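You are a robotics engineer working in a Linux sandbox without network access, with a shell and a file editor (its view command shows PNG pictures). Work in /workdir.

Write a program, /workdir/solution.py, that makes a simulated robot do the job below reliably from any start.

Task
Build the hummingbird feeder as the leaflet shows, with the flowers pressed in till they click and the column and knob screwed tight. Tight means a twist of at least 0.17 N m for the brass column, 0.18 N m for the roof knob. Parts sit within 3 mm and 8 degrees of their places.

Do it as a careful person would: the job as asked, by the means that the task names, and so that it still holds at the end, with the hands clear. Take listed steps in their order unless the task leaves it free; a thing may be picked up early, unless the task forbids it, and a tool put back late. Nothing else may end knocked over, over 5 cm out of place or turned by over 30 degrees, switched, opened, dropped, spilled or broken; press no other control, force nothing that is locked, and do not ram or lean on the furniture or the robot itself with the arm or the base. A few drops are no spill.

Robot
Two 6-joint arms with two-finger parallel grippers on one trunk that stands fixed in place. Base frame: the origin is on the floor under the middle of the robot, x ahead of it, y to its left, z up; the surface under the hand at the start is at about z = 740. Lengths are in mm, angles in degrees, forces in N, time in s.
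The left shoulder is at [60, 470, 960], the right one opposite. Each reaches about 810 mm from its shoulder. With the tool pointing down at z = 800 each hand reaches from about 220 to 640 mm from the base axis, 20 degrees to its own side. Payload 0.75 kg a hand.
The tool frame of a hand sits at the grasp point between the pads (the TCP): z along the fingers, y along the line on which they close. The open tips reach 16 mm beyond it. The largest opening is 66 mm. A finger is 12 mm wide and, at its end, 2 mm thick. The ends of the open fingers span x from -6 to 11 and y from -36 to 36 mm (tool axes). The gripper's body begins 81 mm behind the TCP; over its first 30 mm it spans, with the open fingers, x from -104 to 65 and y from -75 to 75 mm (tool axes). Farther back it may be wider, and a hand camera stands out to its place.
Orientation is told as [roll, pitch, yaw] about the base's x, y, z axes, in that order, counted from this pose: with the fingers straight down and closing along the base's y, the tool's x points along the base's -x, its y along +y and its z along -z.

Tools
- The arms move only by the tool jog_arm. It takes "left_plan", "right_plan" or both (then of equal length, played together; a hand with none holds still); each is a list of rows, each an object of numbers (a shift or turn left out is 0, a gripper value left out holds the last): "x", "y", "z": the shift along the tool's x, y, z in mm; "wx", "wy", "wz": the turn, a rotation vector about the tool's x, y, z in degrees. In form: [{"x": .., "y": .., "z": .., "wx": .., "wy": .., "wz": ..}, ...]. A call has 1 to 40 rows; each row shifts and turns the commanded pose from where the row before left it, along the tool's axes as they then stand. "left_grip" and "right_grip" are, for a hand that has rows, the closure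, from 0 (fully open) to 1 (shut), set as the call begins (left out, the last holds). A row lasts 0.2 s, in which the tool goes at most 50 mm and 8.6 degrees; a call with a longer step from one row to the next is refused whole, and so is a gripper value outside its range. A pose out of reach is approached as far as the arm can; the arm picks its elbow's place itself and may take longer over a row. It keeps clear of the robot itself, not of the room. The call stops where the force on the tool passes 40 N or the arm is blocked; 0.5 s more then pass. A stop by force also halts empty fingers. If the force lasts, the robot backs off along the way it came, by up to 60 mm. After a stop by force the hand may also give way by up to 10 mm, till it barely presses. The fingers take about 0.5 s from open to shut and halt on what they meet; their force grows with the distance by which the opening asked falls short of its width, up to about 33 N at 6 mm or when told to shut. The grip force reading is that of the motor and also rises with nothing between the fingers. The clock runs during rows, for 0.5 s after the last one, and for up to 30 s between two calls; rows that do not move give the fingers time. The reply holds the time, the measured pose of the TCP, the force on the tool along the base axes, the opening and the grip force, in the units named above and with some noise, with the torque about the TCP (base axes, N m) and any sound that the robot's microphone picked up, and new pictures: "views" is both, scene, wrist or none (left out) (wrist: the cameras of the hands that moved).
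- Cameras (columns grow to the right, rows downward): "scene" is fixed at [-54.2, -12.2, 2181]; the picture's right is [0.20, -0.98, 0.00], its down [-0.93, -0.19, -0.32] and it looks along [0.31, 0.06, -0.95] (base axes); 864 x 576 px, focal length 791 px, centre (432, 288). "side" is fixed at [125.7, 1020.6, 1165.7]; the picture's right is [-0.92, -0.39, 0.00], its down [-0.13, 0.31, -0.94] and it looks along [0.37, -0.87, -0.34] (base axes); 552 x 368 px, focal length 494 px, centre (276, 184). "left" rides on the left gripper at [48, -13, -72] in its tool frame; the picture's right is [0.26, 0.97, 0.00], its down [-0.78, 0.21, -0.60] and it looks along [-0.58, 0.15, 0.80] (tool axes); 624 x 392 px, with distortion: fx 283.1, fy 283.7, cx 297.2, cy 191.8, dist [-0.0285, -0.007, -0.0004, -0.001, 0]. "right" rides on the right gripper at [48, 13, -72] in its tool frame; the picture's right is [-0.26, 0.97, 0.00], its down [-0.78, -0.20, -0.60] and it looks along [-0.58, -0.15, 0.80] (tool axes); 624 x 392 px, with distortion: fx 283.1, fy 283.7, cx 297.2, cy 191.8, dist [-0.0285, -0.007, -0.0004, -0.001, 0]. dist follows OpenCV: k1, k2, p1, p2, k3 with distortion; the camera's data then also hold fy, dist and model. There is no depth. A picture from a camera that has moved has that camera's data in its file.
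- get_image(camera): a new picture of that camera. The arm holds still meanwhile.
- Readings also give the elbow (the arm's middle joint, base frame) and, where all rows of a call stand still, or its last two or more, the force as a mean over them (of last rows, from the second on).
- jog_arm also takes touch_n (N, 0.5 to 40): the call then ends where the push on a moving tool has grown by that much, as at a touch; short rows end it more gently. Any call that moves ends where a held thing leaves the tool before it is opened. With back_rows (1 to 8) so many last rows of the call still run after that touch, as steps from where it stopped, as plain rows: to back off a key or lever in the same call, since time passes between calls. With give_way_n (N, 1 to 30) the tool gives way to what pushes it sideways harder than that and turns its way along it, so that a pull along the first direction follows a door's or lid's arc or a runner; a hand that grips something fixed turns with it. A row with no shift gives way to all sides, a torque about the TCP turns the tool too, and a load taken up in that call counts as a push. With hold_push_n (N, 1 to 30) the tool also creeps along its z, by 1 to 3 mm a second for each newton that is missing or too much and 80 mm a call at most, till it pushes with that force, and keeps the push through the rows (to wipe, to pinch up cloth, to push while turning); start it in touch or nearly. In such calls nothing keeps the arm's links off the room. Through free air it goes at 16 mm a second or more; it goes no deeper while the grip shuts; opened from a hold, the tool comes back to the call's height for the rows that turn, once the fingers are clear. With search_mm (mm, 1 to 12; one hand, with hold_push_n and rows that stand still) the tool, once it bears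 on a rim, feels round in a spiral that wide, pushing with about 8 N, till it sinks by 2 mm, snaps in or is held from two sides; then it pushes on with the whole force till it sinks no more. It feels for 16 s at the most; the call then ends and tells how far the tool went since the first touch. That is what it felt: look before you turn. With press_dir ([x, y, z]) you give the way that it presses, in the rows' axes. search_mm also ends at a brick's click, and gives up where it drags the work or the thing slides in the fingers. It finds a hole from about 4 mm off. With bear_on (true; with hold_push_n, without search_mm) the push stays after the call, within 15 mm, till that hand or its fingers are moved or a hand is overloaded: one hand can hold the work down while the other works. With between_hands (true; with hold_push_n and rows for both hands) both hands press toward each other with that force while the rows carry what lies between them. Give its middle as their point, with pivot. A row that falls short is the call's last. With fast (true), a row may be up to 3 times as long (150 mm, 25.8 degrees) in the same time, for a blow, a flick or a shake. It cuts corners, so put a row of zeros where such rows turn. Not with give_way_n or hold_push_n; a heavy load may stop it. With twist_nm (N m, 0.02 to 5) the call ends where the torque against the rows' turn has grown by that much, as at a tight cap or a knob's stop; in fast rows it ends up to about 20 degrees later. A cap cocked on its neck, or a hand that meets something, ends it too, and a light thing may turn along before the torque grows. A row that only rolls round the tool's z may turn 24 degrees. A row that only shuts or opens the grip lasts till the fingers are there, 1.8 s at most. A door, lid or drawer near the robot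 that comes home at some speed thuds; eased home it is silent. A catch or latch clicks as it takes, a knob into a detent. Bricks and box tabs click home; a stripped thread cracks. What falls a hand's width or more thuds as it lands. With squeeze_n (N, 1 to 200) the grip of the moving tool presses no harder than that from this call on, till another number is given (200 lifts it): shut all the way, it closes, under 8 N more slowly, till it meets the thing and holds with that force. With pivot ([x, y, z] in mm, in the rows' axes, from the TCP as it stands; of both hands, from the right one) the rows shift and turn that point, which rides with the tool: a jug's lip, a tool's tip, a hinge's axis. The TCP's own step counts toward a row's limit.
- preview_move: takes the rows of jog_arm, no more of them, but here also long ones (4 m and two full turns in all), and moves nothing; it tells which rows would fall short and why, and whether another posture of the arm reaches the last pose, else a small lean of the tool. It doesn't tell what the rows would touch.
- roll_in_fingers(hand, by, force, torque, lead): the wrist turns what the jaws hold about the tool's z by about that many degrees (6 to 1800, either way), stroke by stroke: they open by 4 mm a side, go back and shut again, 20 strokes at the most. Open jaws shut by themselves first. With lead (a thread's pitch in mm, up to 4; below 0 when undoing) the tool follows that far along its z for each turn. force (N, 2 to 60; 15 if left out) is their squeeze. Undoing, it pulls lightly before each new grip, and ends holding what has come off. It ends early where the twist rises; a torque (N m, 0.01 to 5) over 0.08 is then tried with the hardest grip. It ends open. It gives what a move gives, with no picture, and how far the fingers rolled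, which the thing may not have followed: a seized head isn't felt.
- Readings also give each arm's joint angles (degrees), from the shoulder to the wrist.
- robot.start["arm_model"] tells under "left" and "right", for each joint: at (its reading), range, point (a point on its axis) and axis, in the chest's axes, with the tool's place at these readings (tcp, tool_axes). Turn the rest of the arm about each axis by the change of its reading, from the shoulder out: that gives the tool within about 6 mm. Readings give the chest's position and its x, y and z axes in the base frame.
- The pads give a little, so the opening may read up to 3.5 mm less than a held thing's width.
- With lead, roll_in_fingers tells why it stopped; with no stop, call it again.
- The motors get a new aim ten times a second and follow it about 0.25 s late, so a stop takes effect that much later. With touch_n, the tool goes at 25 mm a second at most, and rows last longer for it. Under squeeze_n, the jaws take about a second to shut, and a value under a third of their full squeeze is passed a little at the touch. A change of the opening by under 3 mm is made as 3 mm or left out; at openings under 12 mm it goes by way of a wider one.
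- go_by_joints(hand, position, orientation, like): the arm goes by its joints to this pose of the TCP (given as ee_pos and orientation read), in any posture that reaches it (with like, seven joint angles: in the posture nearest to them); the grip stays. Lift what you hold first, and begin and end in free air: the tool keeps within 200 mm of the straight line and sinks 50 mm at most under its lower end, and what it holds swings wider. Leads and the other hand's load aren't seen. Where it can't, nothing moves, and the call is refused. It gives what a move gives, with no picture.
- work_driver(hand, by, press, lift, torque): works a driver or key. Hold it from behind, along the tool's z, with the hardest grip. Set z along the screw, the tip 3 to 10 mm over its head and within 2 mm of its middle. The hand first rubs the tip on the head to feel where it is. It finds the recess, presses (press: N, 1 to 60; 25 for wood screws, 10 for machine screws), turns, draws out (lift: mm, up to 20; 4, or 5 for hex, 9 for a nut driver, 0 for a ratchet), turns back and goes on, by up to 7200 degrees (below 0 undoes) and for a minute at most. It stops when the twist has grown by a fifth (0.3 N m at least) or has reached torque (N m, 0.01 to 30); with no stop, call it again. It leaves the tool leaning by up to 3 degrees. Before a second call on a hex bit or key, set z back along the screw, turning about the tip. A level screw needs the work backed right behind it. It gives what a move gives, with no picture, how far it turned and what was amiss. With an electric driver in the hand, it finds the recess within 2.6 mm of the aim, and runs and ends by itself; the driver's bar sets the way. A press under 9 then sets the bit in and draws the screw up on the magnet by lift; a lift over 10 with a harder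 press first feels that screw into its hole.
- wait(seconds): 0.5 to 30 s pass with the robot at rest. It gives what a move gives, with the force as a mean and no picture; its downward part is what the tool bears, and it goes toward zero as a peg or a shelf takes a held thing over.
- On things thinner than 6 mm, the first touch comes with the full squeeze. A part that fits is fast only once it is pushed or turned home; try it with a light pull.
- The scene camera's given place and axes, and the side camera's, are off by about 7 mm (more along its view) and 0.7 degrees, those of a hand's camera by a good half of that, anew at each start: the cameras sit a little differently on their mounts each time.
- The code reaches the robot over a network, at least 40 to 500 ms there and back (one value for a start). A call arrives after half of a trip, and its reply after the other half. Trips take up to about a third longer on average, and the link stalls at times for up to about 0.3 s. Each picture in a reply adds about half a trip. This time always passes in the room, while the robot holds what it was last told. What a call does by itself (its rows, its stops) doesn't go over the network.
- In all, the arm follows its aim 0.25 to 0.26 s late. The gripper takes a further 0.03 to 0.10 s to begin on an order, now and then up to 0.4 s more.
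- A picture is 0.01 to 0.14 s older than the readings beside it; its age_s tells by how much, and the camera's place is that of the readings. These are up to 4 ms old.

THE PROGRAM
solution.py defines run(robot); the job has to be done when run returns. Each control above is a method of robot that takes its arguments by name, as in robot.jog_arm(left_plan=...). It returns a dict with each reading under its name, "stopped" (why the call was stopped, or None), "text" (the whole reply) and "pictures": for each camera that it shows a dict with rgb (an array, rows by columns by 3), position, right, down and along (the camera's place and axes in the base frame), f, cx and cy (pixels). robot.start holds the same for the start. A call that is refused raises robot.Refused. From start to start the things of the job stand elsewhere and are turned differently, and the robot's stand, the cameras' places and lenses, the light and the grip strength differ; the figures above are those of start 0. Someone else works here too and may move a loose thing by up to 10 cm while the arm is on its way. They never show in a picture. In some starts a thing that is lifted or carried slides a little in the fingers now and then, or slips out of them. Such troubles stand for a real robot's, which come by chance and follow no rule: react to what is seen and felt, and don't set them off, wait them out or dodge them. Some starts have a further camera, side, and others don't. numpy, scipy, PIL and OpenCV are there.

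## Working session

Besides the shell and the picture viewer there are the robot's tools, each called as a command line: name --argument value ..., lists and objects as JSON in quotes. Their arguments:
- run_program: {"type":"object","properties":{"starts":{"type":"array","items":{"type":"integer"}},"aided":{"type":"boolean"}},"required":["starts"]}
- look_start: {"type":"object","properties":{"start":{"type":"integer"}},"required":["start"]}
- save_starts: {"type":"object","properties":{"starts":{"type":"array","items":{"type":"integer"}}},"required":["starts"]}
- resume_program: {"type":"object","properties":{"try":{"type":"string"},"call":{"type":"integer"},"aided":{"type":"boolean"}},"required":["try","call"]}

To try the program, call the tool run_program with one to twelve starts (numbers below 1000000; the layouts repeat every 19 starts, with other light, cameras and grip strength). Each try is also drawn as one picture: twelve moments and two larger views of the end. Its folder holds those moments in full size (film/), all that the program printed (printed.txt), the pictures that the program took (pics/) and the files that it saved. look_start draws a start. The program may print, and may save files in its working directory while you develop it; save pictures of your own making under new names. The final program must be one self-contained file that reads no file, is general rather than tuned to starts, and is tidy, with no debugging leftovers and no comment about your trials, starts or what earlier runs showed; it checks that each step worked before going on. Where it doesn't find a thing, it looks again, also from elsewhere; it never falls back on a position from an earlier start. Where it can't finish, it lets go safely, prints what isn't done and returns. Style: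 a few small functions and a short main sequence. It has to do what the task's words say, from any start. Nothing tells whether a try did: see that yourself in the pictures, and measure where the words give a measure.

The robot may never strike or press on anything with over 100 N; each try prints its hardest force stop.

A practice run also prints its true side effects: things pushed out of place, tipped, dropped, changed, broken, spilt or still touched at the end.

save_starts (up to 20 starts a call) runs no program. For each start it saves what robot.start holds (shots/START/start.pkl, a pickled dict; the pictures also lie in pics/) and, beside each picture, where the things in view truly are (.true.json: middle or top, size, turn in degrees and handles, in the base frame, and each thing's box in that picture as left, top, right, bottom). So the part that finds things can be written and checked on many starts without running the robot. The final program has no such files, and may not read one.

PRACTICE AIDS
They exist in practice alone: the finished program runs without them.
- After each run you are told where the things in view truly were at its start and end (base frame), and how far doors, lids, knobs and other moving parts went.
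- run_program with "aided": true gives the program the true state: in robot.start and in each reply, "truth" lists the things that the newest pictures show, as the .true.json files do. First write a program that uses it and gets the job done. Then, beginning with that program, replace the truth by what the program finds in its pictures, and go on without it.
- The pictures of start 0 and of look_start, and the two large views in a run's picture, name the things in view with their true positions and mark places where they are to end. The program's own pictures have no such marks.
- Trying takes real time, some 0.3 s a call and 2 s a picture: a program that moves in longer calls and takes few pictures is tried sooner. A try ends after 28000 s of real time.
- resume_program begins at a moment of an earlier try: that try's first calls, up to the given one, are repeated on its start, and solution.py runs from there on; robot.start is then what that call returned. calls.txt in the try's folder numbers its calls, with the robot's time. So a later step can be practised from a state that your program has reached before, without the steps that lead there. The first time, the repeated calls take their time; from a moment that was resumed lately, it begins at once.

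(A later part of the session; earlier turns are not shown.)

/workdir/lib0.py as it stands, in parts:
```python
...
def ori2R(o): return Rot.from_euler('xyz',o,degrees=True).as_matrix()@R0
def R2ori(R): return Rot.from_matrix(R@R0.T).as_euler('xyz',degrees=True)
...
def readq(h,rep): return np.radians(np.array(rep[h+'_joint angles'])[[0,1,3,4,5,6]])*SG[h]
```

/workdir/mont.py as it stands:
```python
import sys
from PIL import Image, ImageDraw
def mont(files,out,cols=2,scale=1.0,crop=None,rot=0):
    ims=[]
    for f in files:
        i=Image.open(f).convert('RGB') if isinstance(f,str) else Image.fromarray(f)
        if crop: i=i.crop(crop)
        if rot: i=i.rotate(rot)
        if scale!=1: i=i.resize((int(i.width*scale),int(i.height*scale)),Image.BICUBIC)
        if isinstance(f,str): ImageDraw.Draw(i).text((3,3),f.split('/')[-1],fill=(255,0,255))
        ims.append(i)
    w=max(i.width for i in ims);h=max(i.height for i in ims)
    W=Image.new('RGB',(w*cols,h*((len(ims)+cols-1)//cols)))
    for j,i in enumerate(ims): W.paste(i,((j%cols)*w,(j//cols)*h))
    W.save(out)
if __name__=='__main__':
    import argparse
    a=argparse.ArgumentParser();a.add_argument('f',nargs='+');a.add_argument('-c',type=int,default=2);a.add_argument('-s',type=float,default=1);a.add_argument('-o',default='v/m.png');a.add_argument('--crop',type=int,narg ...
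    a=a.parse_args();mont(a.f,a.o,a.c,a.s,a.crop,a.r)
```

View /workdir/v/a.png

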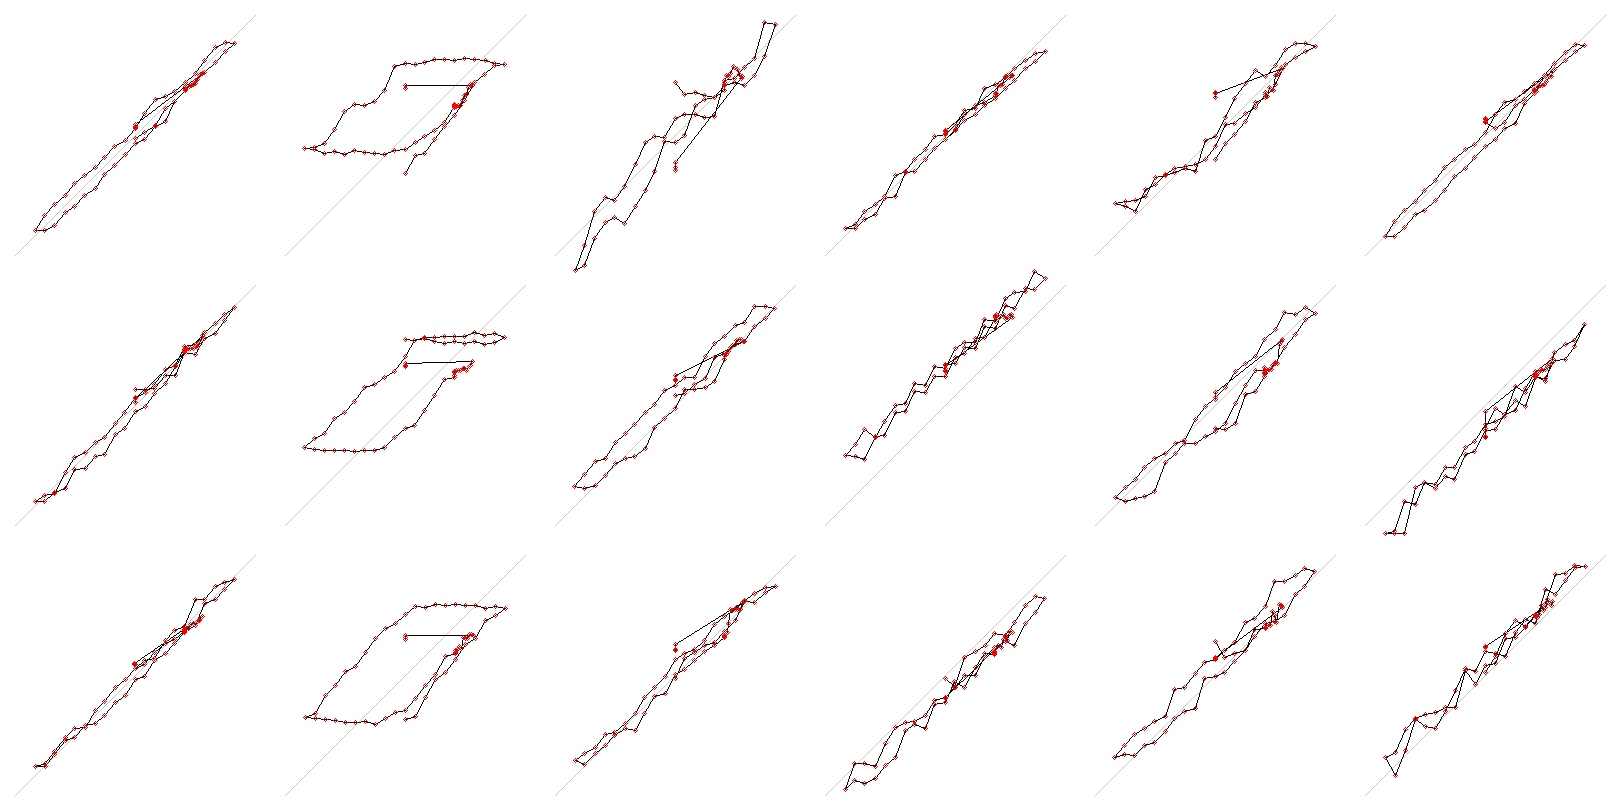

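```bash
cd /workdir; cat > f2.py <<'E'
from lib0 import *
np.set_printoptions(precision=2,suppress=True,linewidth=200)
L=pickle.load(open('runs/005_start0/log.pkl','rb'))
S=[x for x in L if x[0].startswith('step')]
for tag,rep,cmd in S[-24:]:
    h=tag[4:];print(cmd[h][0],R2ori(cmd[h][1]),rep[h+'_ee_pos'],rep[h+'_orientation'],np.degrees(readq(h,rep)),rep[h+'_wrist_force'],rep[h+'_moment'])
for tag,rep,cmd in L:
    if tag=='grip':print([(rep[h+'_width'],rep[h+'_finger_force']) for h in rep['pictures']],end=' ')
E
python3 f2.py; P=runs/005_start0/pics; python3 mont.py $P/22[0256]_left.png $P/24[0246]_left.png -c 3 -o v/a.png
```

```text
[404.   190.33 860.12] [-20.52 -11.9  -29.22] [404.9, 186.5, 865.4] [-20.9, -12.7, -29.0] [-30.4  19.3 106.6 -29.9  45.   20.8] [1.3, -1.4, 0.2] [0.0, -0.03, 0.02]
[402.71 193.55 856.7 ] [-20.34 -11.27 -29.48] [403.7, 189.8, 862.3] [-20.8, -12.4, -29.5] [-30.1  19.4 107.1 -29.9  45.1  21.6] [-1.2, 0.2, 1.2] [-0.04, -0.12, 0.09]
[401.38 196.77 853.33] [-20.16 -10.63 -29.74] [401.6, 192.9, 860.0] [-20.6, -11.4, -29.7] [-29.9  19.6 107.1 -29.3  45.8  21.2] [-0.6, 0.4, 0.9] [-0.07, -0.1, 0.07]
[400. 200. 850.] [-20. -10. -30.] [400.6, 196.9, 857.3] [-20.5, -11.0, -29.8] [-29.5  19.6 107.6 -29.2  45.8  21.7] [-0.1, 0.6, 1.6] [0.02, 0.01, 0.01]
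[398.58 203.23 846.71] [-19.85  -9.36 -30.26] [399.7, 199.3, 853.9] [-20.1, -10.5, -30.2] [-29.4  19.9 107.8 -28.8  45.9  21.8] [-0.3, -1.5, 1.4] [-0.03, -0.13, 0.08]
[397.12 206.46 843.47] [-19.71  -8.73 -30.51] [398.7, 202.6, 850.4] [-20.2, -9.9, -30.4] [-29.   20.2 108.  -28.9  46.1  22.4] [0.1, -0.7, 1.7] [0.0, -0.05, 0.05]
[395.61 209.7  840.28] [-19.58  -8.09 -30.76] [397.2, 205.8, 847.0] [-19.9, -9.2, -30.7] [-28.8  20.6 108.1 -28.4  46.5  22.4] [-0.6, 0.4, 1.2] [-0.07, -0.12, 0.08]
[394.06 212.93 837.12] [-19.46  -7.44 -31.01] [395.0, 209.4, 842.6] [-19.8, -8.2, -31.1] [-28.5  21.  108.3 -28.1  47.   22.7] [-1.5, 1.1, 2.0] [-0.05, -0.12, 0.11]
[392.47 216.17 834.02] [-19.35  -6.8  -31.26] [394.8, 211.7, 841.2] [-19.8, -8.0, -31.1] [-28.3  21.  108.5 -28.1  47.1  23. ] [1.4, -0.4, 1.7] [-0.04, -0.01, 0.02]
[392.47 216.17 834.02] [-19.35  -6.8  -31.26] [394.6, 211.9, 840.9] [-19.8, -7.9, -31.1] [-28.3  21.1 108.6 -28.   47.1  23. ] [-0.2, -0.7, 1.8] [0.0, -0.02, 0.06]
[392.47 216.17 834.02] [-19.35  -6.8  -31.26] [394.6, 212.2, 840.7] [-19.8, -7.9, -31.1] [-28.2  21.1 108.6 -28.   47.1  23. ] [-0.4, -0.2, 2.9] [-0.01, -0.02, 0.03]
[392.47 216.17 834.02] [-19.35  -6.8  -31.26] [394.5, 212.4, 840.5] [-19.8, -7.8, -31.1] [-28.2  21.1 108.6 -28.   47.1  23. ] [-0.7, -0.5, 2.0] [0.01, -0.04, 0.0]
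[392.15 216.81 833.4 ] [-19.33  -6.67 -31.31] [394.2, 213.1, 839.7] [-19.7, -7.7, -31.1] [-28.2  21.2 108.7 -27.9  47.1  23. ] [-1.2, -0.5, 0.8] [-0.05, -0.14, 0.08]
[391.83 217.46 832.79] [-19.31  -6.54 -31.36] [392.7, 214.0, 838.3] [-19.7, -7.4, -31.2] [-28.2  21.2 108.9 -27.9  47.1  23.1] [0.1, 0.2, 1.8] [0.03, 0.01, -0.04]
[391.5  218.11 832.18] [-19.29  -6.41 -31.41] [391.2, 215.5, 837.1] [-19.7, -7.2, -31.3] [-28.1  21.2 109.2 -27.9  47.1  23.3] [0.5, -1.1, 2.0] [0.06, 0.13, -0.09]
[391.17 218.75 831.57] [-19.27  -6.28 -31.45] [389.8, 216.5, 835.1] [-19.7, -6.6, -31.4] [-28.1  21.5 109.2 -27.7  47.4  23.1] [-4.2, 2.5, 0.7] [-0.04, -0.15, 0.04]
[390.84 219.4  830.96] [-19.25  -6.15 -31.5 ] [390.1, 216.7, 835.0] [-19.6, -6.7, -31.5] [-28.   21.5 109.2 -27.7  47.4  23.3] [-1.8, 0.3, 1.7] [0.03, 0.13, -0.07]
[390.51 220.05 830.35] [-19.23  -6.03 -31.55] [390.7, 216.8, 835.0] [-19.6, -6.9, -31.5] [-28.   21.5 109.2 -27.8  47.2  23.4] [1.1, -0.3, 2.3] [0.07, 0.15, -0.1]
[390.18 220.69 829.75] [-19.21  -5.9  -31.6 ] [389.4, 217.7, 834.3] [-19.6, -6.4, -31.7] [-28.   21.5 109.3 -27.5  47.6  23.3] [-3.7, 1.3, 1.1] [-0.04, -0.1, 0.07]
[389.84 221.34 829.14] [-19.2   -5.77 -31.65] [389.6, 218.0, 834.3] [-19.6, -6.4, -31.6] [-27.9  21.5 109.3 -27.5  47.6  23.3] [0.3, -0.4, 1.8] [0.0, 0.08, -0.03]
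[389.51 221.99 828.54] [-19.18  -5.64 -31.7 ] [388.9, 218.7, 833.6] [-19.6, -6.3, -31.6] [-27.9  21.5 109.4 -27.5  47.6  23.3] [0.5, -0.8, 1.3] [0.07, 0.12, -0.06]
[400. 200. 850.] [-20. -10. -30.] [393.5, 204.1, 839.6] [-20.5, -8.1, -30.1] [-29.1  21.5 108.4 -29.2  46.3  22.3] [1.0, -0.3, -2.7] [0.05, 0.13, -0.08]
[400. 200. 850.] [-20. -10. -30.] [394.3, 203.5, 840.7] [-20.5, -8.3, -30.1] [-29.1  21.5 108.3 -29.2  46.3  22.2] [1.0, 0.7, -2.5] [0.04, 0.06, -0.12]
[400. 200. 850.] [-20. -10. -30.] [394.6, 203.3, 841.1] [-20.5, -8.4, -30.1] [-29.1  21.4 108.2 -29.2  46.3  22.2] [0.4, -0.5, -1.6] [0.03, 0.09, -0.09]
[(65.9, 0.1)] [(50.0, 0.1)] [(33.0, 0.0)] [(23.0, 0.1)] [(13.0, 0.1)] [(0.0, 25.8)] [(65.9, 0.0)] [(65.9, 0.0)] [(50.0, 0.1)] [(33.0, 0.1)] [(23.0, 0.2)] [(13.0, 0.0)] [(0.0, 25.7)] [(65.8, 0.0)] 
```

View /workdir/v/a.png

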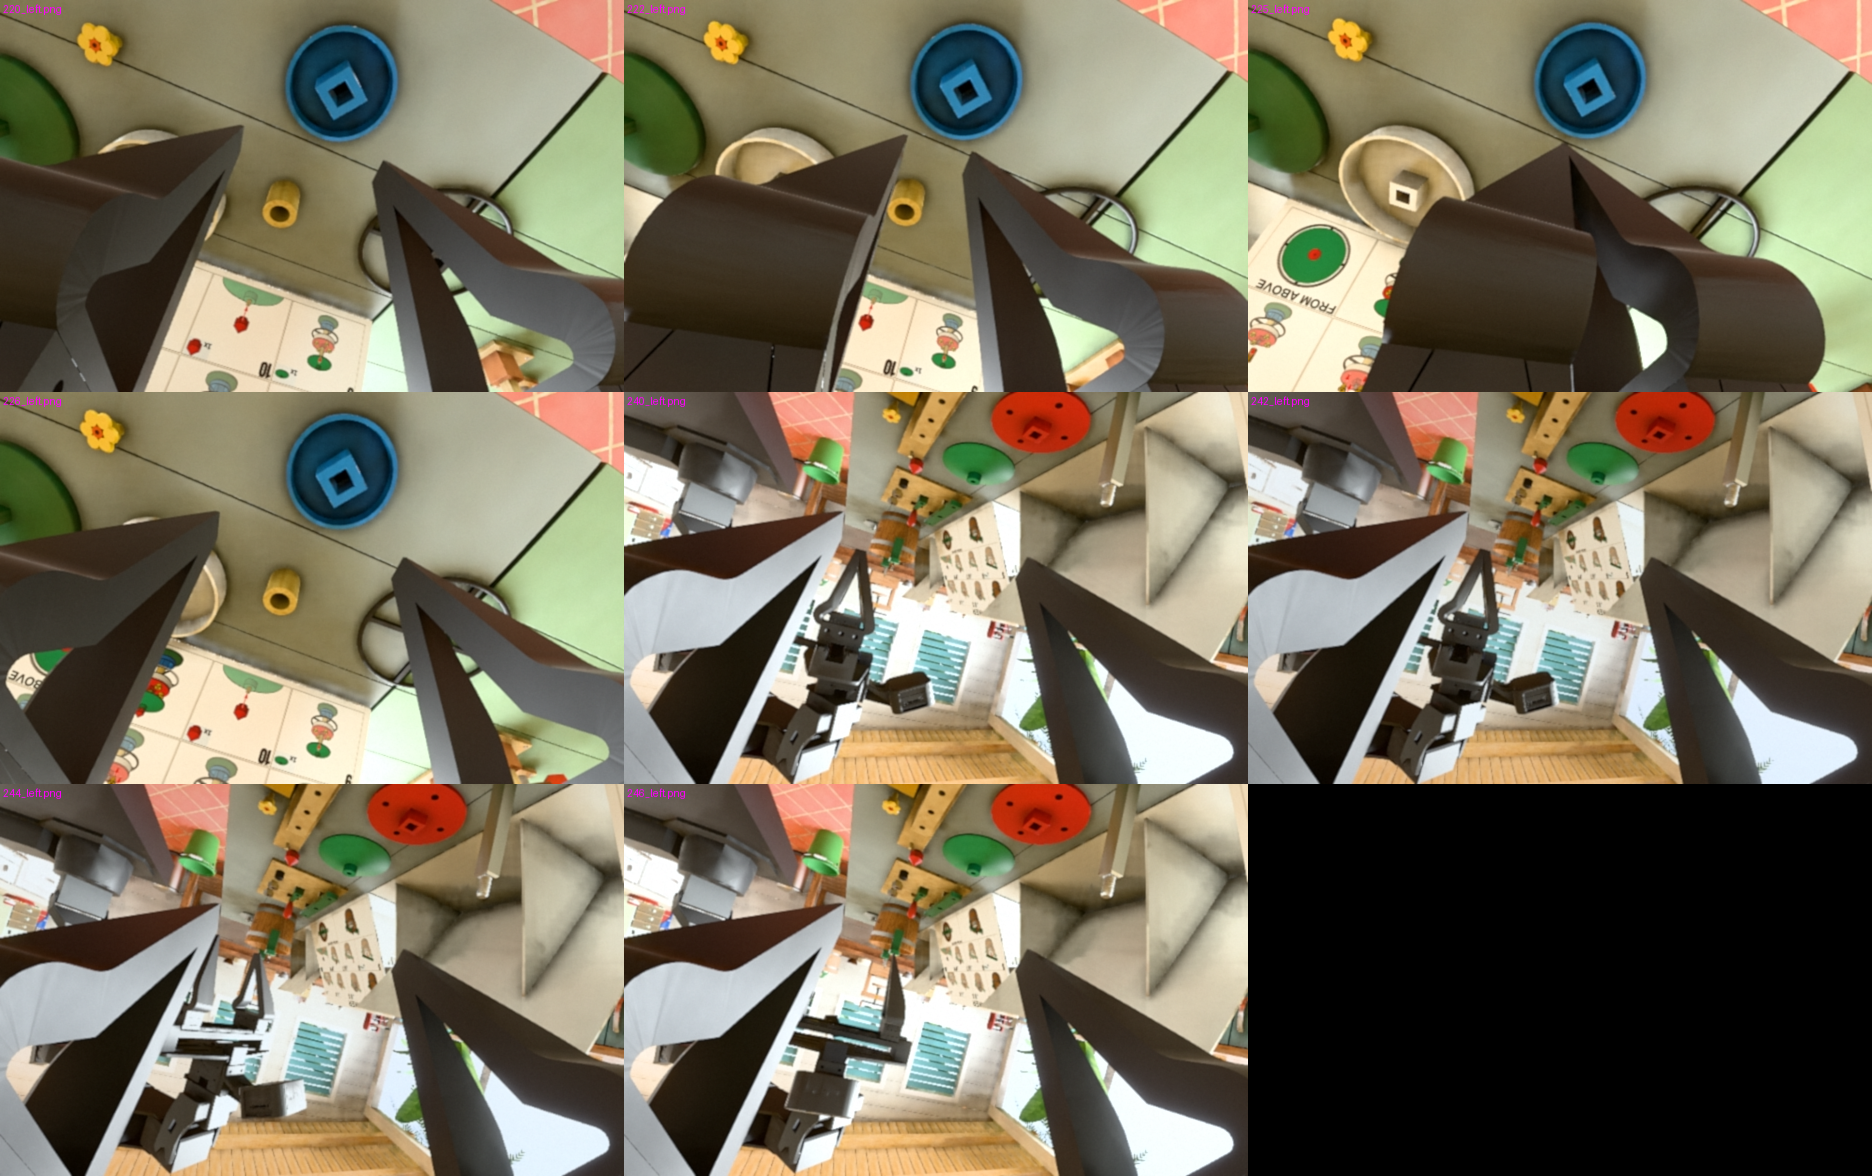

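```bash
cd /workdir; python3 - <<'E'
import cv2,numpy as np
P='runs/005_start0/pics/'
ims=[]
for f in ['219_left','221_left','228_right','231_right']:
    i=cv2.imread(P+f+'.png');i=(255*(i/255.)**.6).astype(np.uint8)[100:]
    i=cv2.resize(i,None,fx=1.5,fy=1.5,interpolation=cv2.INTER_CUBIC)
    for x in range(0,624,50): cv2.line(i,(int(x*1.5),0),(int(x*1.5),8),(255,0,255));cv2.putText(i,str(x),(int(x*1.5),20),0,.35,(255,0,255))
    for y in range(100,392,50): cv2.line(i,(0,int((y-100)*1.5)),(8,int((y-100)*1.5)),(255,0,255));cv2.putText(i,str(y),(10,int((y-100)*1.5)),0,.35,(255,0,255))
    ims.append(i)
cv2.imwrite('v/a.png',np.vstack([np.hstack(ims[:2]),np.hstack(ims[2:])]))
E
```

```text
(no output)
```

View /workdir/v/a.png

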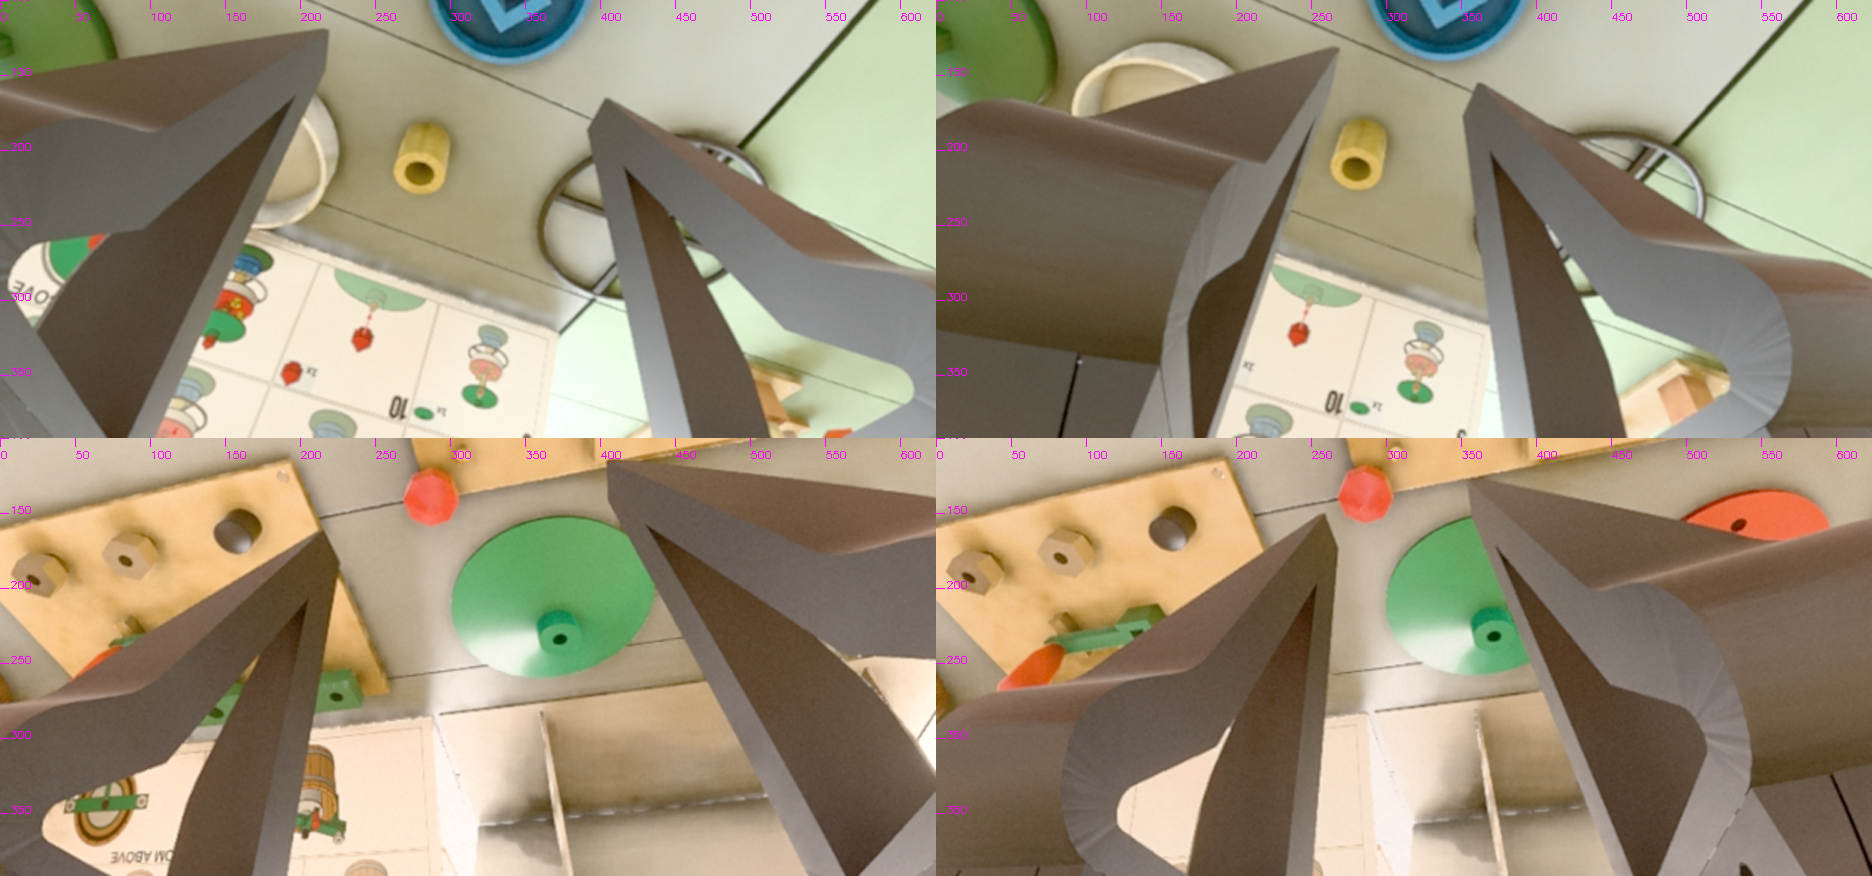

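```bash
cd /workdir; cat > fing1.py <<'E'
from lib0 import *
from scipy.optimize import least_squares
import cv2
np.set_printoptions(precision=2,suppress=True,linewidth=200)
rv=lambda v:Rot.from_rotvec(v,degrees=True).as_matrix()
K=np.array([[283.1,0,297.2],[0,283.7,191.8],[0,0,1]]);D=np.array([-0.0285,-0.007,-0.0004,-0.001,0])
M={'left':(np.array([48.43,-11.94,-72.68])+[1.46,-4.61,.36],rv([-.08,.1,1.02])@np.array([[0.2543,-0.7762,-0.577],[0.9671,0.204,0.1518],[-0.0001,-0.5966,0.8026]])),
'right':(np.array([47.91,12.47,-71.64])+[1.88,-3.19,-.47],rv([.19,.19,.26])@np.array([[-0.2576,-0.7753,-0.5766],[0.9662,-0.2069,-0.1536],[-0.0002,-0.5967,0.8025]]))}
O=[('left',65.9,-1,'A',218,120),('left',65.9,-1,'B',217,143),('left',65.9,-1,'N',196,163),('left',65.9,-1,'K',106,187),
('left',65.9,1,'A',404,165),('left',65.9,1,'B',391,187),('left',65.9,1,'N',416,211),
('left',33,-1,'A',268,131),('left',33,-1,'K',219,208),('left',33,1,'A',361,155),('left',33,1,'B',351,177),('left',33,1,'N',370,201),('left',33,1,'K',471,260),
('right',65.9,-1,'A',214,161),('right',65.9,-1,'B',226,184),('right',65.9,-1,'N',204,208),('right',65.9,1,'A',405,115),('right',65.9,1,'B',405,141),('right',65.9,1,'N',431,158),('right',65.9,1,'K',553,178),
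('right',33,-1,'A',259,150),('right',33,-1,'B',267,173),('right',33,-1,'N',253,198),('right',33,1,'A',355,126),('right',33,1,'N',374,172),('right',33,1,'K',436,201),('right',33,-1,'K',168,252)]
def res(x):
    r=[]
    for h,w,s,n,u,v in O:
        X=x[2+3*'ABNK'.index(n):][:3]*[1,s,1]+[0,s*w/2,0];Z=rv([0,0,x[int(h=='right')]]);p,R=M[h]
        Y=(Z@R).T@(X-Z@p);r+=list(cv2.projectPoints(Y[None],np.zeros(3),np.zeros(3),K,D)[0].ravel()-[u,v])
    return r
s=least_squares(res,np.zeros(14),loss='soft_l1');print(s.x[:2]);print(s.x[2:].reshape(4,3));print(np.array(s.fun).reshape(-1,2).T)
E
python3 fing1.py
```

```text
[-1.63 -0.19]
[[  8.37   0.27  15.18]
 [ -0.6   -0.41  13.95]
 [  2.03   2.01  -2.94]
 [ 19.8    5.48 -39.67]]
[[-0.26 -0.84 -1.04 -1.94 -0.97  0.07 -0.67 -0.5   0.1   0.06 -0.66 -1.16 -1.72 -0.58 -1.36 -0.82 -0.79 -0.55 -0.16  0.26 -2.04 -0.21 -1.32 -1.64 -1.65 -0.7  -0.02]
 [-0.99  2.33 -0.12 -1.06  0.54 -0.4   1.11  0.36  1.41 -0.13 -0.06  0.7  -0.94 -0.16 -1.52 -0.29 -0.3   0.5   0.52 -0.5   0.2  -0.17 -0.76  0.86 -0.84  0.21  0.76]]
```

```bash
cd /workdir; cat > core.py <<'E'
import cv2
import numpy as np
from scipy.ndimage import map_coordinates
from scipy.spatial import ConvexHull
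from scipy.spatial.transform import Rotation
UP=np.array([0,0,1.]);TABLE=740.
def turn(v): return Rotation.from_rotvec(v,degrees=True).as_matrix()
def pose(p=(0,0,0),r=(0,0,0)):
    T=np.eye(4);T[:3,:3]=turn(r) if np.ndim(r)==1 else r;T[:3,3]=p;return T
def apply(T,X): return np.asarray(X)@T[:3,:3].T+T[:3,3]
def unit(v): return v/np.linalg.norm(v,axis=-1,keepdims=True)
inv=np.linalg.inv
def ring(r,z,n,at=(0,0),phase=None):
    a=(np.arange(n)+.5)*2*np.pi/n
    return np.c_[at[0]+r*np.cos(a),at[1]+r*np.sin(a),np.full(n,float(z))]
def hull(V):
    E=ConvexHull(V).equations
    return E[np.unique(E.round(4),axis=0,return_index=True)[1]]
def line(a,b,n):
    return a+np.outer((np.arange(n)+.5)/n,b-a),np.tile(unit(b-a),(n,1))
class Solid:
    """frustum; sides=0 round; r = apothem for polygons"""
    def __init__(s,r0,z0,r1,z1,sides=0,at=(0,0),hole=None,rims='bt',n=None,walls=True):
        s.r0,s.z0,s.r1,s.z1,s.sides,s.at,s.hole,s.walls=r0,z0,r1,z1,sides,np.array(at,float),hole,walls
        k=sides or 24;c=1/np.cos(np.pi/k) if sides else 1
        lo,hi=ring(r0*c,z0,k,at),ring(max(r1,.01)*c,z1,k,at)
        s.planes=hull(np.r_[lo,hi]);X=[np.zeros((0,3))];T=[np.zeros((0,3))]
        for tag,V,r,z in(('b',lo,r0,z0),('t',hi,r1,z1)):
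            if tag not in rims: continue
            if sides:
                for a,b in zip(V,np.roll(V,1,0)):
                    x,t=line(a,b,n or 6);X.append(x);T.append(t)
            else:
                m=n or 48;X.append(ring(r,z,m,at));T.append(np.cross(UP,ring(1,0,m)))
        if sides and walls:
            for a,b in zip(lo,hi):
                x,t=line(a,b,6 if z1-z0<60 else 20);X.append(x);T.append(t)
        s.X,s.T=np.concatenate(X),np.concatenate(T)
    def edges(s,eye):
        X,T=[s.X],[s.T]
        if not s.sides and s.walls:
            d=eye[:2]-s.at;r=s.r0+(s.r1-s.r0)*(eye[2]-s.z0)/(s.z1-s.z0);c=np.clip(r/np.linalg.norm(d),-1,1)
            for sg in(-1,1):
                a=np.arctan2(d[1],d[0])+sg*np.arccos(c);u=np.array([np.cos(a),np.sin(a)])
                x,t=line(np.r_[s.at+s.r0*u,s.z0],np.r_[s.at+s.r1*u,s.z1],6)
                X.append(x if abs(c)<1 else x*np.nan);T.append(t)
        if s.hole is not None: X.append(s.hole.X);T.append(s.hole.T)
        return np.concatenate(X),np.concatenate(T)
def span(planes,X,D,grow):
    num=grow-(X@planes[:,:3].T+planes[:,3]);den=D@planes[:,:3].T
    t=num/np.where(np.abs(den)<1e-9,1e-9,den)
    return np.where(den<=-1e-9,t,-1e9).max(1),np.where(den>-1e-9,t,1e9).min(1)
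def hidden(solids,X,eye,grow=-.2):
    D=eye-X;far=np.linalg.norm(D,axis=1);D=D/far[:,None];out=np.zeros(len(X),bool)
    for s in solids:
        a,b=span(s.planes,X,D,grow);a=np.maximum(a,.3);b=np.minimum(b,far);hit=a<b
        if s.hole is not None:
            c,d=span(s.hole.planes,X,D,.3-min(grow,0));hit&=(a<c)|(b>d)
        out|=hit
    return out
class Lump:
    hole=None
    def __init__(s,V): s.planes=hull(np.array(V,float))
FINGER=[[(8.4,0,15.5),(8.4,1.5,15.5),(-.6,0,15),(-.6,1.5,15),(20,5.5,-40),(20,24,-40),(-13,0,-62),(-13,24,-62),(20,0,-62),(20,28,-62)],
        [(x,y,z) for x,z in((20,-40),(28,-44),(33,-51),(32,-58),(22,-75),(-13,-75),(-13,-60)) for y in(0,28)]]
def fingers(width): return [Lump(np.array(V)*[1,s,1]+[0,s*width/2,0]) for V in FINGER for s in(-1,1)]
class View:
    def __init__(s,pic,T=None):
        s.K=np.array([[pic['f'],0,pic['cx']],[0,pic.get('fy',pic['f']),pic['cy']],[0,0,1]]);h,w=pic['rgb'].shape[:2]
        m=cv2.initUndistortRectifyMap(s.K,np.array(pic.get('dist',[0]*5),float),None,s.K,(w,h),cv2.CV_32F)
        s.rgb=cv2.remap(pic['rgb'],*m,cv2.INTER_CUBIC,borderMode=cv2.BORDER_REPLICATE);s.size=np.array([w,h])
        s.tone=cv2.GaussianBlur(np.sqrt(s.rgb.astype(np.float32)*255),(0,0),.6)
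        s.T=T;s.blockers=[]
    def pixels(s,Y):
        return (Y[...,:2]/np.maximum(Y[...,2:],1))*s.K[[0,1],[0,1]]+s.K[:2,2]
    def project(s,X): return s.pixels(apply(inv(s.T),X))
    def sample(s,img,U):
        U=U.astype(np.float32);sh=U.shape[:-1];U=U.reshape(len(U),-1,2)
        return cv2.remap(img,U,None,cv2.INTER_LINEAR,borderMode=cv2.BORDER_REPLICATE).reshape(sh+img.shape[2:])
def outline(view,solids,T,others=()):
    """visible edge points (part frame), index"""
    eye=apply(inv(T),view.T[:3,3]);E=[s.edges(eye) for s in solids]
    X=np.concatenate([e[0] for e in E]);D=np.concatenate([e[1] for e in E]);ok=np.isfinite(X[:,0]);X=np.nan_to_num(X)
    W=apply(T,X);U=view.project(W);t=view.project(apply(T,X+.1*D))-U
    ok&=((U>4)&(U<view.size-5)).all(1)&~hidden(solids,X,eye)&(np.linalg.norm(t,axis=1)>1e-3)
    for S,To in list(others)+view.blockers:
        Ti=inv(To);ok&=~hidden(S,apply(Ti,W),apply(Ti,view.T[:3,3]),grow=1.)
    t=unit(t+1e-12)
    return X,U,np.c_[-t[:,1],t[:,0]],ok
def edge_peaks(view,U,N,reach):
    s=np.arange(-reach-1,reach+1.01,.5);Tn=np.c_[N[:,1],-N[:,0]]
    P=sum(view.sample(view.tone,U[:,None]+s[:,None]*N[:,None]+k*Tn[:,None]) for k in(-1,0,1))/3
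    G=np.linalg.norm(P[:,2:]-P[:,:-2],axis=2);a,b,c=G[:,:-2],G[:,1:-1],G[:,2:]
    peak=(b>=a)&(b>c)
    return s[2:-2]+.25*(a-c)/np.minimum(a-2*b+c,-1e-6)*peak,b*peak
def best_edges(view,U,N,sigma):
    off,g=edge_peaks(view,U,N,np.ceil(2.5*sigma))
    w=g**2/(g**2+6**2)*np.exp(-.5*(off/sigma)**2);k=w.argmax(1);i=np.arange(len(k))
    return off[i,k],w[i,k]
def draw(view,items,scale=2,col=(0,255,255)):
    im=cv2.resize(view.rgb,None,fx=scale,fy=scale,interpolation=cv2.INTER_CUBIC)
    for S,T in items:
        X,U,N,ok=outline(view,S,T,[o for o in items if o[0] is not S])
        for u in U[ok]: cv2.circle(im,tuple((((u+.5)*scale-.5)*16).astype(int)),10,col,-1,cv2.LINE_AA,4)
    return im
E
cat > geo.py <<'E'
from core import *
def hub(a,z0,z1,h): return Solid(a,z0,a,z1,4,hole=Solid(h,z0-20,h,z1,4,rims='t',walls=False,n=4),rims='t')
def cup(r,h,ri,fl): return Solid(r,0,r,h,hole=Solid(ri,fl,ri,h,rims='t',walls=False),walls=False)
G=dict(
foot=(dict(r=60,t=10,a=6,h=150,s=4,H=169),lambda r,t,a,h,s,H:[Solid(r,0,r,t,walls=False),Solid(a,t,a,h,4,rims='t',n=3),Solid(s,h,s,H,rims='t',n=10)]),
moat=(dict(r=40,h=20,ri=36,a=13,H=34,b=7),lambda r,h,ri,a,H,b:[cup(r,h,ri,4),hub(a,4,H,b)]),
spacer=(dict(r=15,H=34,b=9),lambda r,H,b:[Solid(r,0,r,H,hole=Solid(b,-1,b,H,rims='t',walls=False,n=20),n=24)]),
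perch=(dict(r=78,ri=72,z=3,a=13,H=20,b=7),lambda r,ri,z,a,H,b:[Solid(r,z-.5,r,z,rims='t',walls=False,hole=Solid(ri,-1,ri,z,rims='t',walls=False)),hub(a,0,H,b)]),
basin=(dict(r=61,h=26,ri=57,a=13,H=28,b=7),lambda r,h,ri,a,H,b:[cup(r,h,ri,4),hub(a,4,H,b)]),
cover=(dict(r=63,t=4,a=13,H=20,b=7,d=44,p=4.5),lambda r,t,a,H,b,d,p:[Solid(r,0,r,t,walls=False),hub(a,t,H,b)]+[Solid(p,1,p,t,at=at,rims='t',walls=False,n=10) for at in((d,0),(-d,0),(0,d),(0,-d))]),
roof=(dict(r=68,t=3,a=14,h=20,H=34,b=5),lambda r,t,a,h,H,b:[Solid(r,0,r,t,walls=False),Solid(r,t,a,h,rims=''),Solid(a,h,a,H,n=24,hole=Solid(b,0,b,H,rims='t',walls=False,n=12))]),
)
NAMES={'foot':'feeder foot','moat':'ant moat','spacer':'bamboo spacer','perch':'perch ring','basin':'nectar basin','cover':'feeder cover','roof':'feeder roof','flower':'feeder flower','column':'brass column','knob':'roof knob'}
E
cat > g1.py <<'E'
from geo import *
import pickle,sys,lib0
from mont import mont
from scipy.optimize import least_squares
np.set_printoptions(precision=2,suppress=True,linewidth=200)
run='004_start0'
V,M=pickle.load(open(f'v/m_{run}.pkl','rb'));Rs,ps,X,cnt=pickle.load(open(f'v/ba_{run}.pkl','rb'))
L=pickle.load(open(f'runs/{run}/log.pkl','rb'));tr={t['name']:t for t in L[0][1]['truth']}
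g=np.array([-1.02,-6.01,0.16,-0.69,1.16,1.48,1.42]);o=np.array([450,0,800])
views=[]
for i,v in enumerate(V):
    if cnt[i]<70: continue
    w=View(v['c'],pose(turn(g[3:6])@(ps[i]-o)*(1+g[6]/100)+o+g[:3],turn(g[3:6])@Rs[i]));w.h=v['h'];w.q=v['q']
    w.blockers=[(fingers(66),w.T@inv(pose([49.7,-17.9,-72.3] if w.h=='left' else [49.8,9.1,-72.1],turn([0,0,-.6 if w.h=='left' else 0])@lib0.ori2R(v['rep'][w.h+'_orientation']).T@v['R'])))]
    views.append(w)
P={k:pose([*tr[NAMES[k]]['centre'][:2],740],[0,0,tr[NAMES[k]]['yaw']]) for k in G}
pickle.dump((views,P),open('v/views0.pkl','wb'))
items=[(G[k][1](**G[k][0]),P[k]) for k in G]
mont([draw(views[i],items,1.5) for i in(3,20,45,55)],'v/a.png')
E
python3 g1.py
```

```text
(no output)
```

View /workdir/v/a.png

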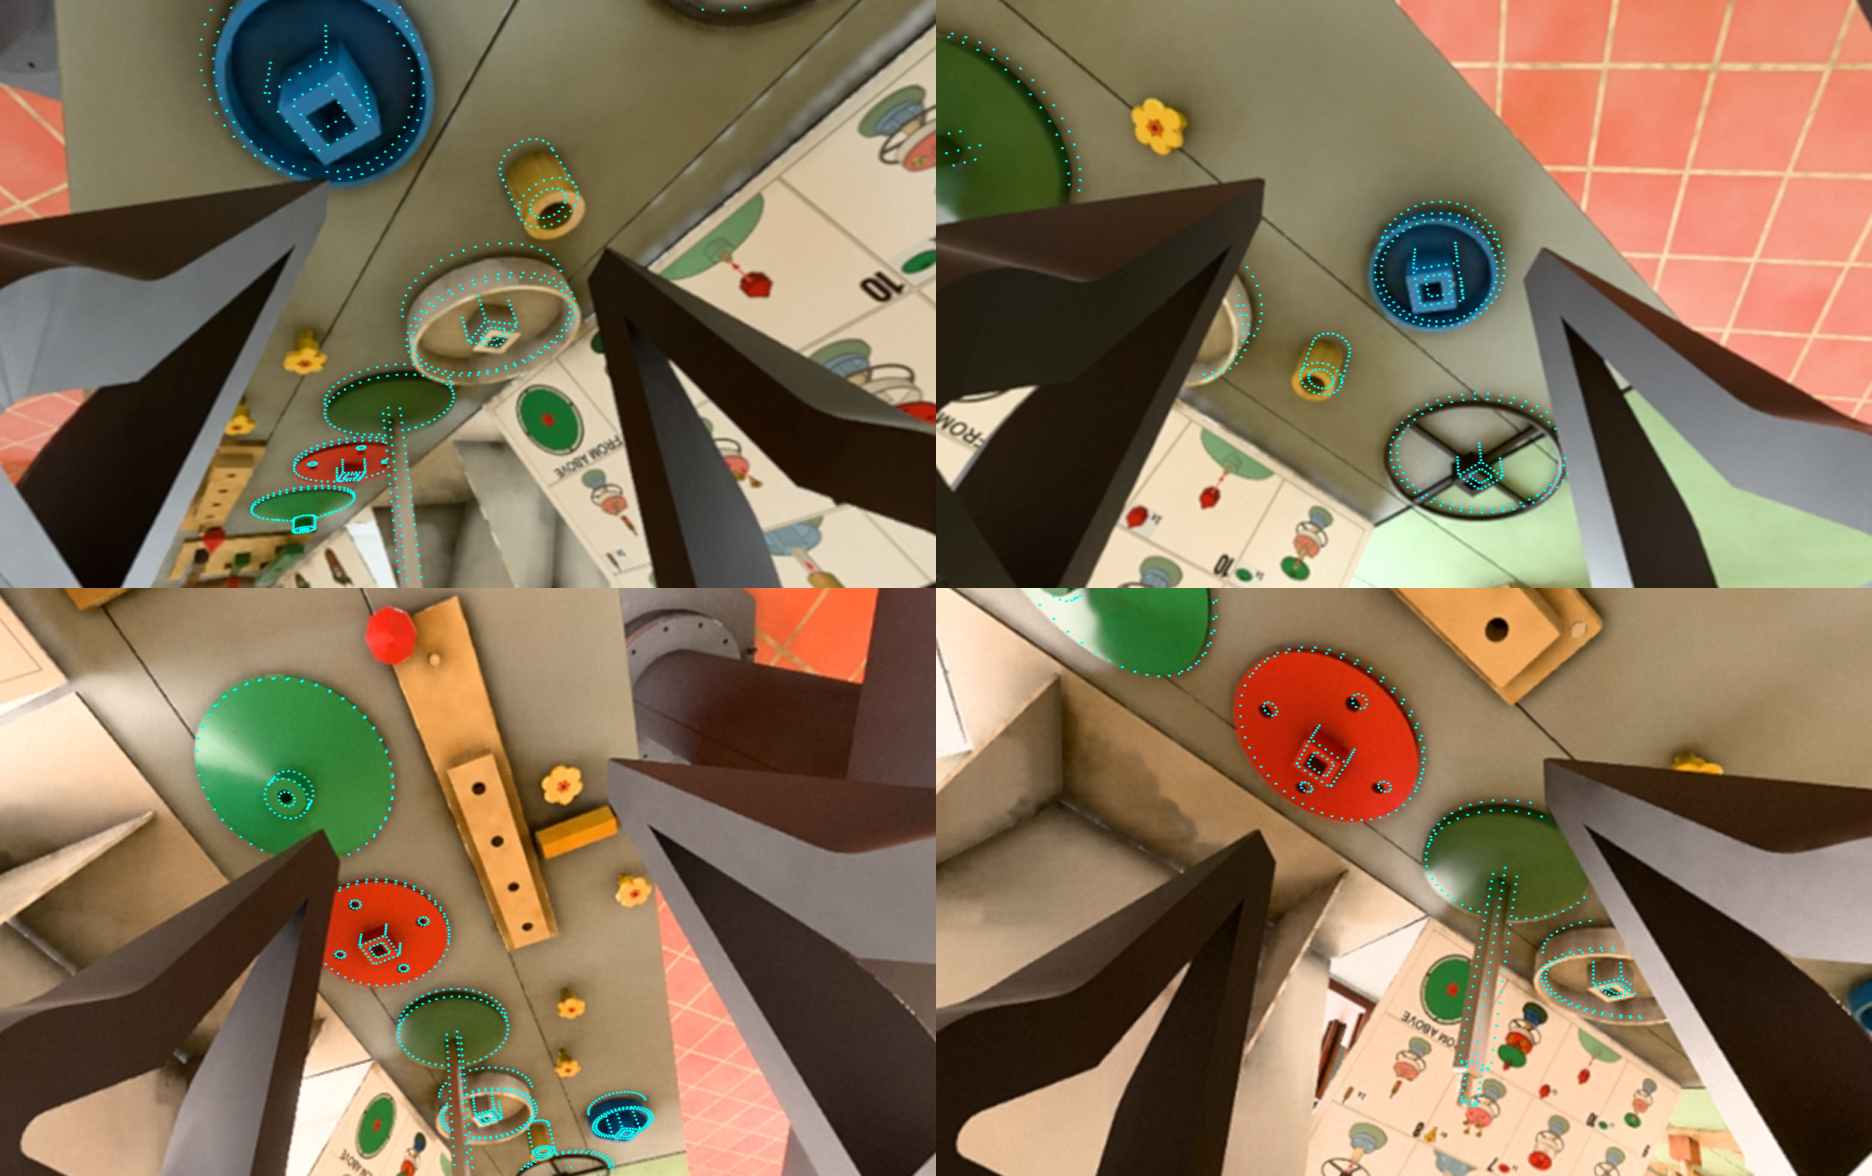

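```bash
cd /workdir; cat > gfit.py <<'E'
from geo import *
from scipy.optimize import least_squares
np.set_printoptions(precision=2,suppress=True,linewidth=200)
def gfit(views,name,T,par,others=(),sigmas=(5,3,2,1.3,1,.8,.8),free=(0,1,2,5),geo_from=2,fixed=(),maxd=330,Ts=None):
    f=G[name][1];keys=[k for k in par if k not in fixed];par=dict(par)
    if Ts is None: Ts=[np.eye(4)]*len(views)
    for it,sg in enumerate(sigmas):
        S=f(**par);dS=[f(**{**par,k:par[k]+.01}) for k in keys] if it>=geo_from else []
        J=[];r=[];W=[]
        for v,B in zip(views,Ts):
            if np.linalg.norm(v.T[:3,3]-(B@T)[:3,3])>maxd: continue
            X,U,N,ok=outline(v,S,B@T,others)
            if ok.sum()<10: continue
            off,w=best_edges(v,U[ok],N[ok],sg);cols=[]
            for k in free:
                d=np.zeros(6);d[k]=.01;cols.append(v.project(apply(B@T@pose(d[:3],d[3:]),X[ok])))
            eye=apply(inv(B@T),v.T[:3,3])
            for S2 in dS: cols.append(v.project(apply(B@T,np.nan_to_num(np.concatenate([s.edges(eye)[0] for s in S2]))[ok])))
            J.append(np.array([((c-U[ok])*N[ok]).sum(1)/.01 for c in cols]).T);r.append(off);W.append(w)
        J=np.concatenate(J);r=np.concatenate(r);W=np.concatenate(W)
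        H=J.T@(J*W[:,None])+np.eye(J.shape[1])*.5;x=np.linalg.solve(H,J.T@(W*r))
        d=np.zeros(6);d[list(free)]=x[:len(free)];T=T@pose(d[:3],d[3:])
        for k,e in zip(keys,x[len(free):]): par[k]+=e
    print(name,T[:3,3],Rotation.from_matrix(T[:3,:3]).as_rotvec(degrees=True),'n',len(r),'meanw',W.mean().round(2),'rms',np.sqrt((W*r*r).sum()/W.sum()).round(2),{k:round(float(v),2) for k,v in par.items()})
    return T,par
E
cat > g2.py <<'E'
from gfit import *
import pickle
from mont import mont
views,P=pickle.load(open('v/views0.pkl','rb'));items=[];A=[];B=[]
for k in G:
    T,par=gfit(views,k,pose([0,0,3])@P[k],G[k][0],sigmas=(6,5,4,3,2,2,1.5,1.3,1,.8,.8),geo_from=3)
    items.append((G[k][1](**par),T));A.append(T[:3,3]);B.append(P[k][:3,3])
A=np.array(A);B=np.array(B);print(A-B)
pickle.dump((A,B),open('v/gauge.pkl','wb'))
mont([draw(views[i],items,1.5) for i in(3,20,45,55)],'v/a.png')
E
time python3 g2.py
```

```text
foot [537.03  40.51 743.47] [ -0.    -0.   -90.15] n 660 meanw 0.63 rms 0.47 {'r': 59.18, 't': 9.98, 'a': 5.95, 'h': 151.21, 's': 3.6, 'H': 168.51}
moat [392.54 308.39 741.55] [  -0.     -0.   -123.93] n 2604 meanw 0.39 rms 0.68 {'r': 39.37, 'h': 19.15, 'ri': 36.74, 'a': 13.45, 'H': 36.72, 'b': 6.0}
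spacer [507.42 302.56 740.32] [ 0.    0.   70.04] n 1051 meanw 0.8 rms 0.33 {'r': 15.15, 'H': 38.66, 'b': 8.47}
perch [501.45 469.66 744.43] [ 0.    0.   91.83] n 701 meanw 0.43 rms 0.62 {'r': 76.52, 'ri': 71.65, 'z': 3.59, 'a': 12.92, 'H': 20.24, 'b': 6.49}
basin [550.17 190.82 743.24] [  0.     0.   -86.94] n 1459 meanw 0.78 rms 0.37 {'r': 61.27, 'h': 29.25, 'ri': 57.42, 'a': 13.08, 'H': 29.16, 'b': 6.04}
cover [ 549.76 -111.48  743.51] [  0.     0.   -86.21] n 1673 meanw 0.85 rms 0.32 {'r': 62.9, 't': 4.33, 'a': 13.01, 'H': 19.17, 'b': 6.28, 'd': 43.05, 'p': 4.2}
roof [ 537.61 -269.12  741.55] [  0.     0.   -89.98] n 610 meanw 0.8 rms 0.38 {'r': 67.94, 't': 3.44, 'a': 12.85, 'h': 21.53, 'H': 34.15, 'b': 4.18}
[[ 2.03 -2.49  3.47]
 [ 2.54  0.39  1.55]
 [ 4.42 -2.44  0.32]
 [ 1.45 -2.34  4.43]
 [ 4.17 -3.18  3.24]
 [ 0.76 -2.48  3.51]
 [-0.39 -2.12  1.55]]
real	0m5.208s
user	0m5.087s
sys	0m0.316s
```

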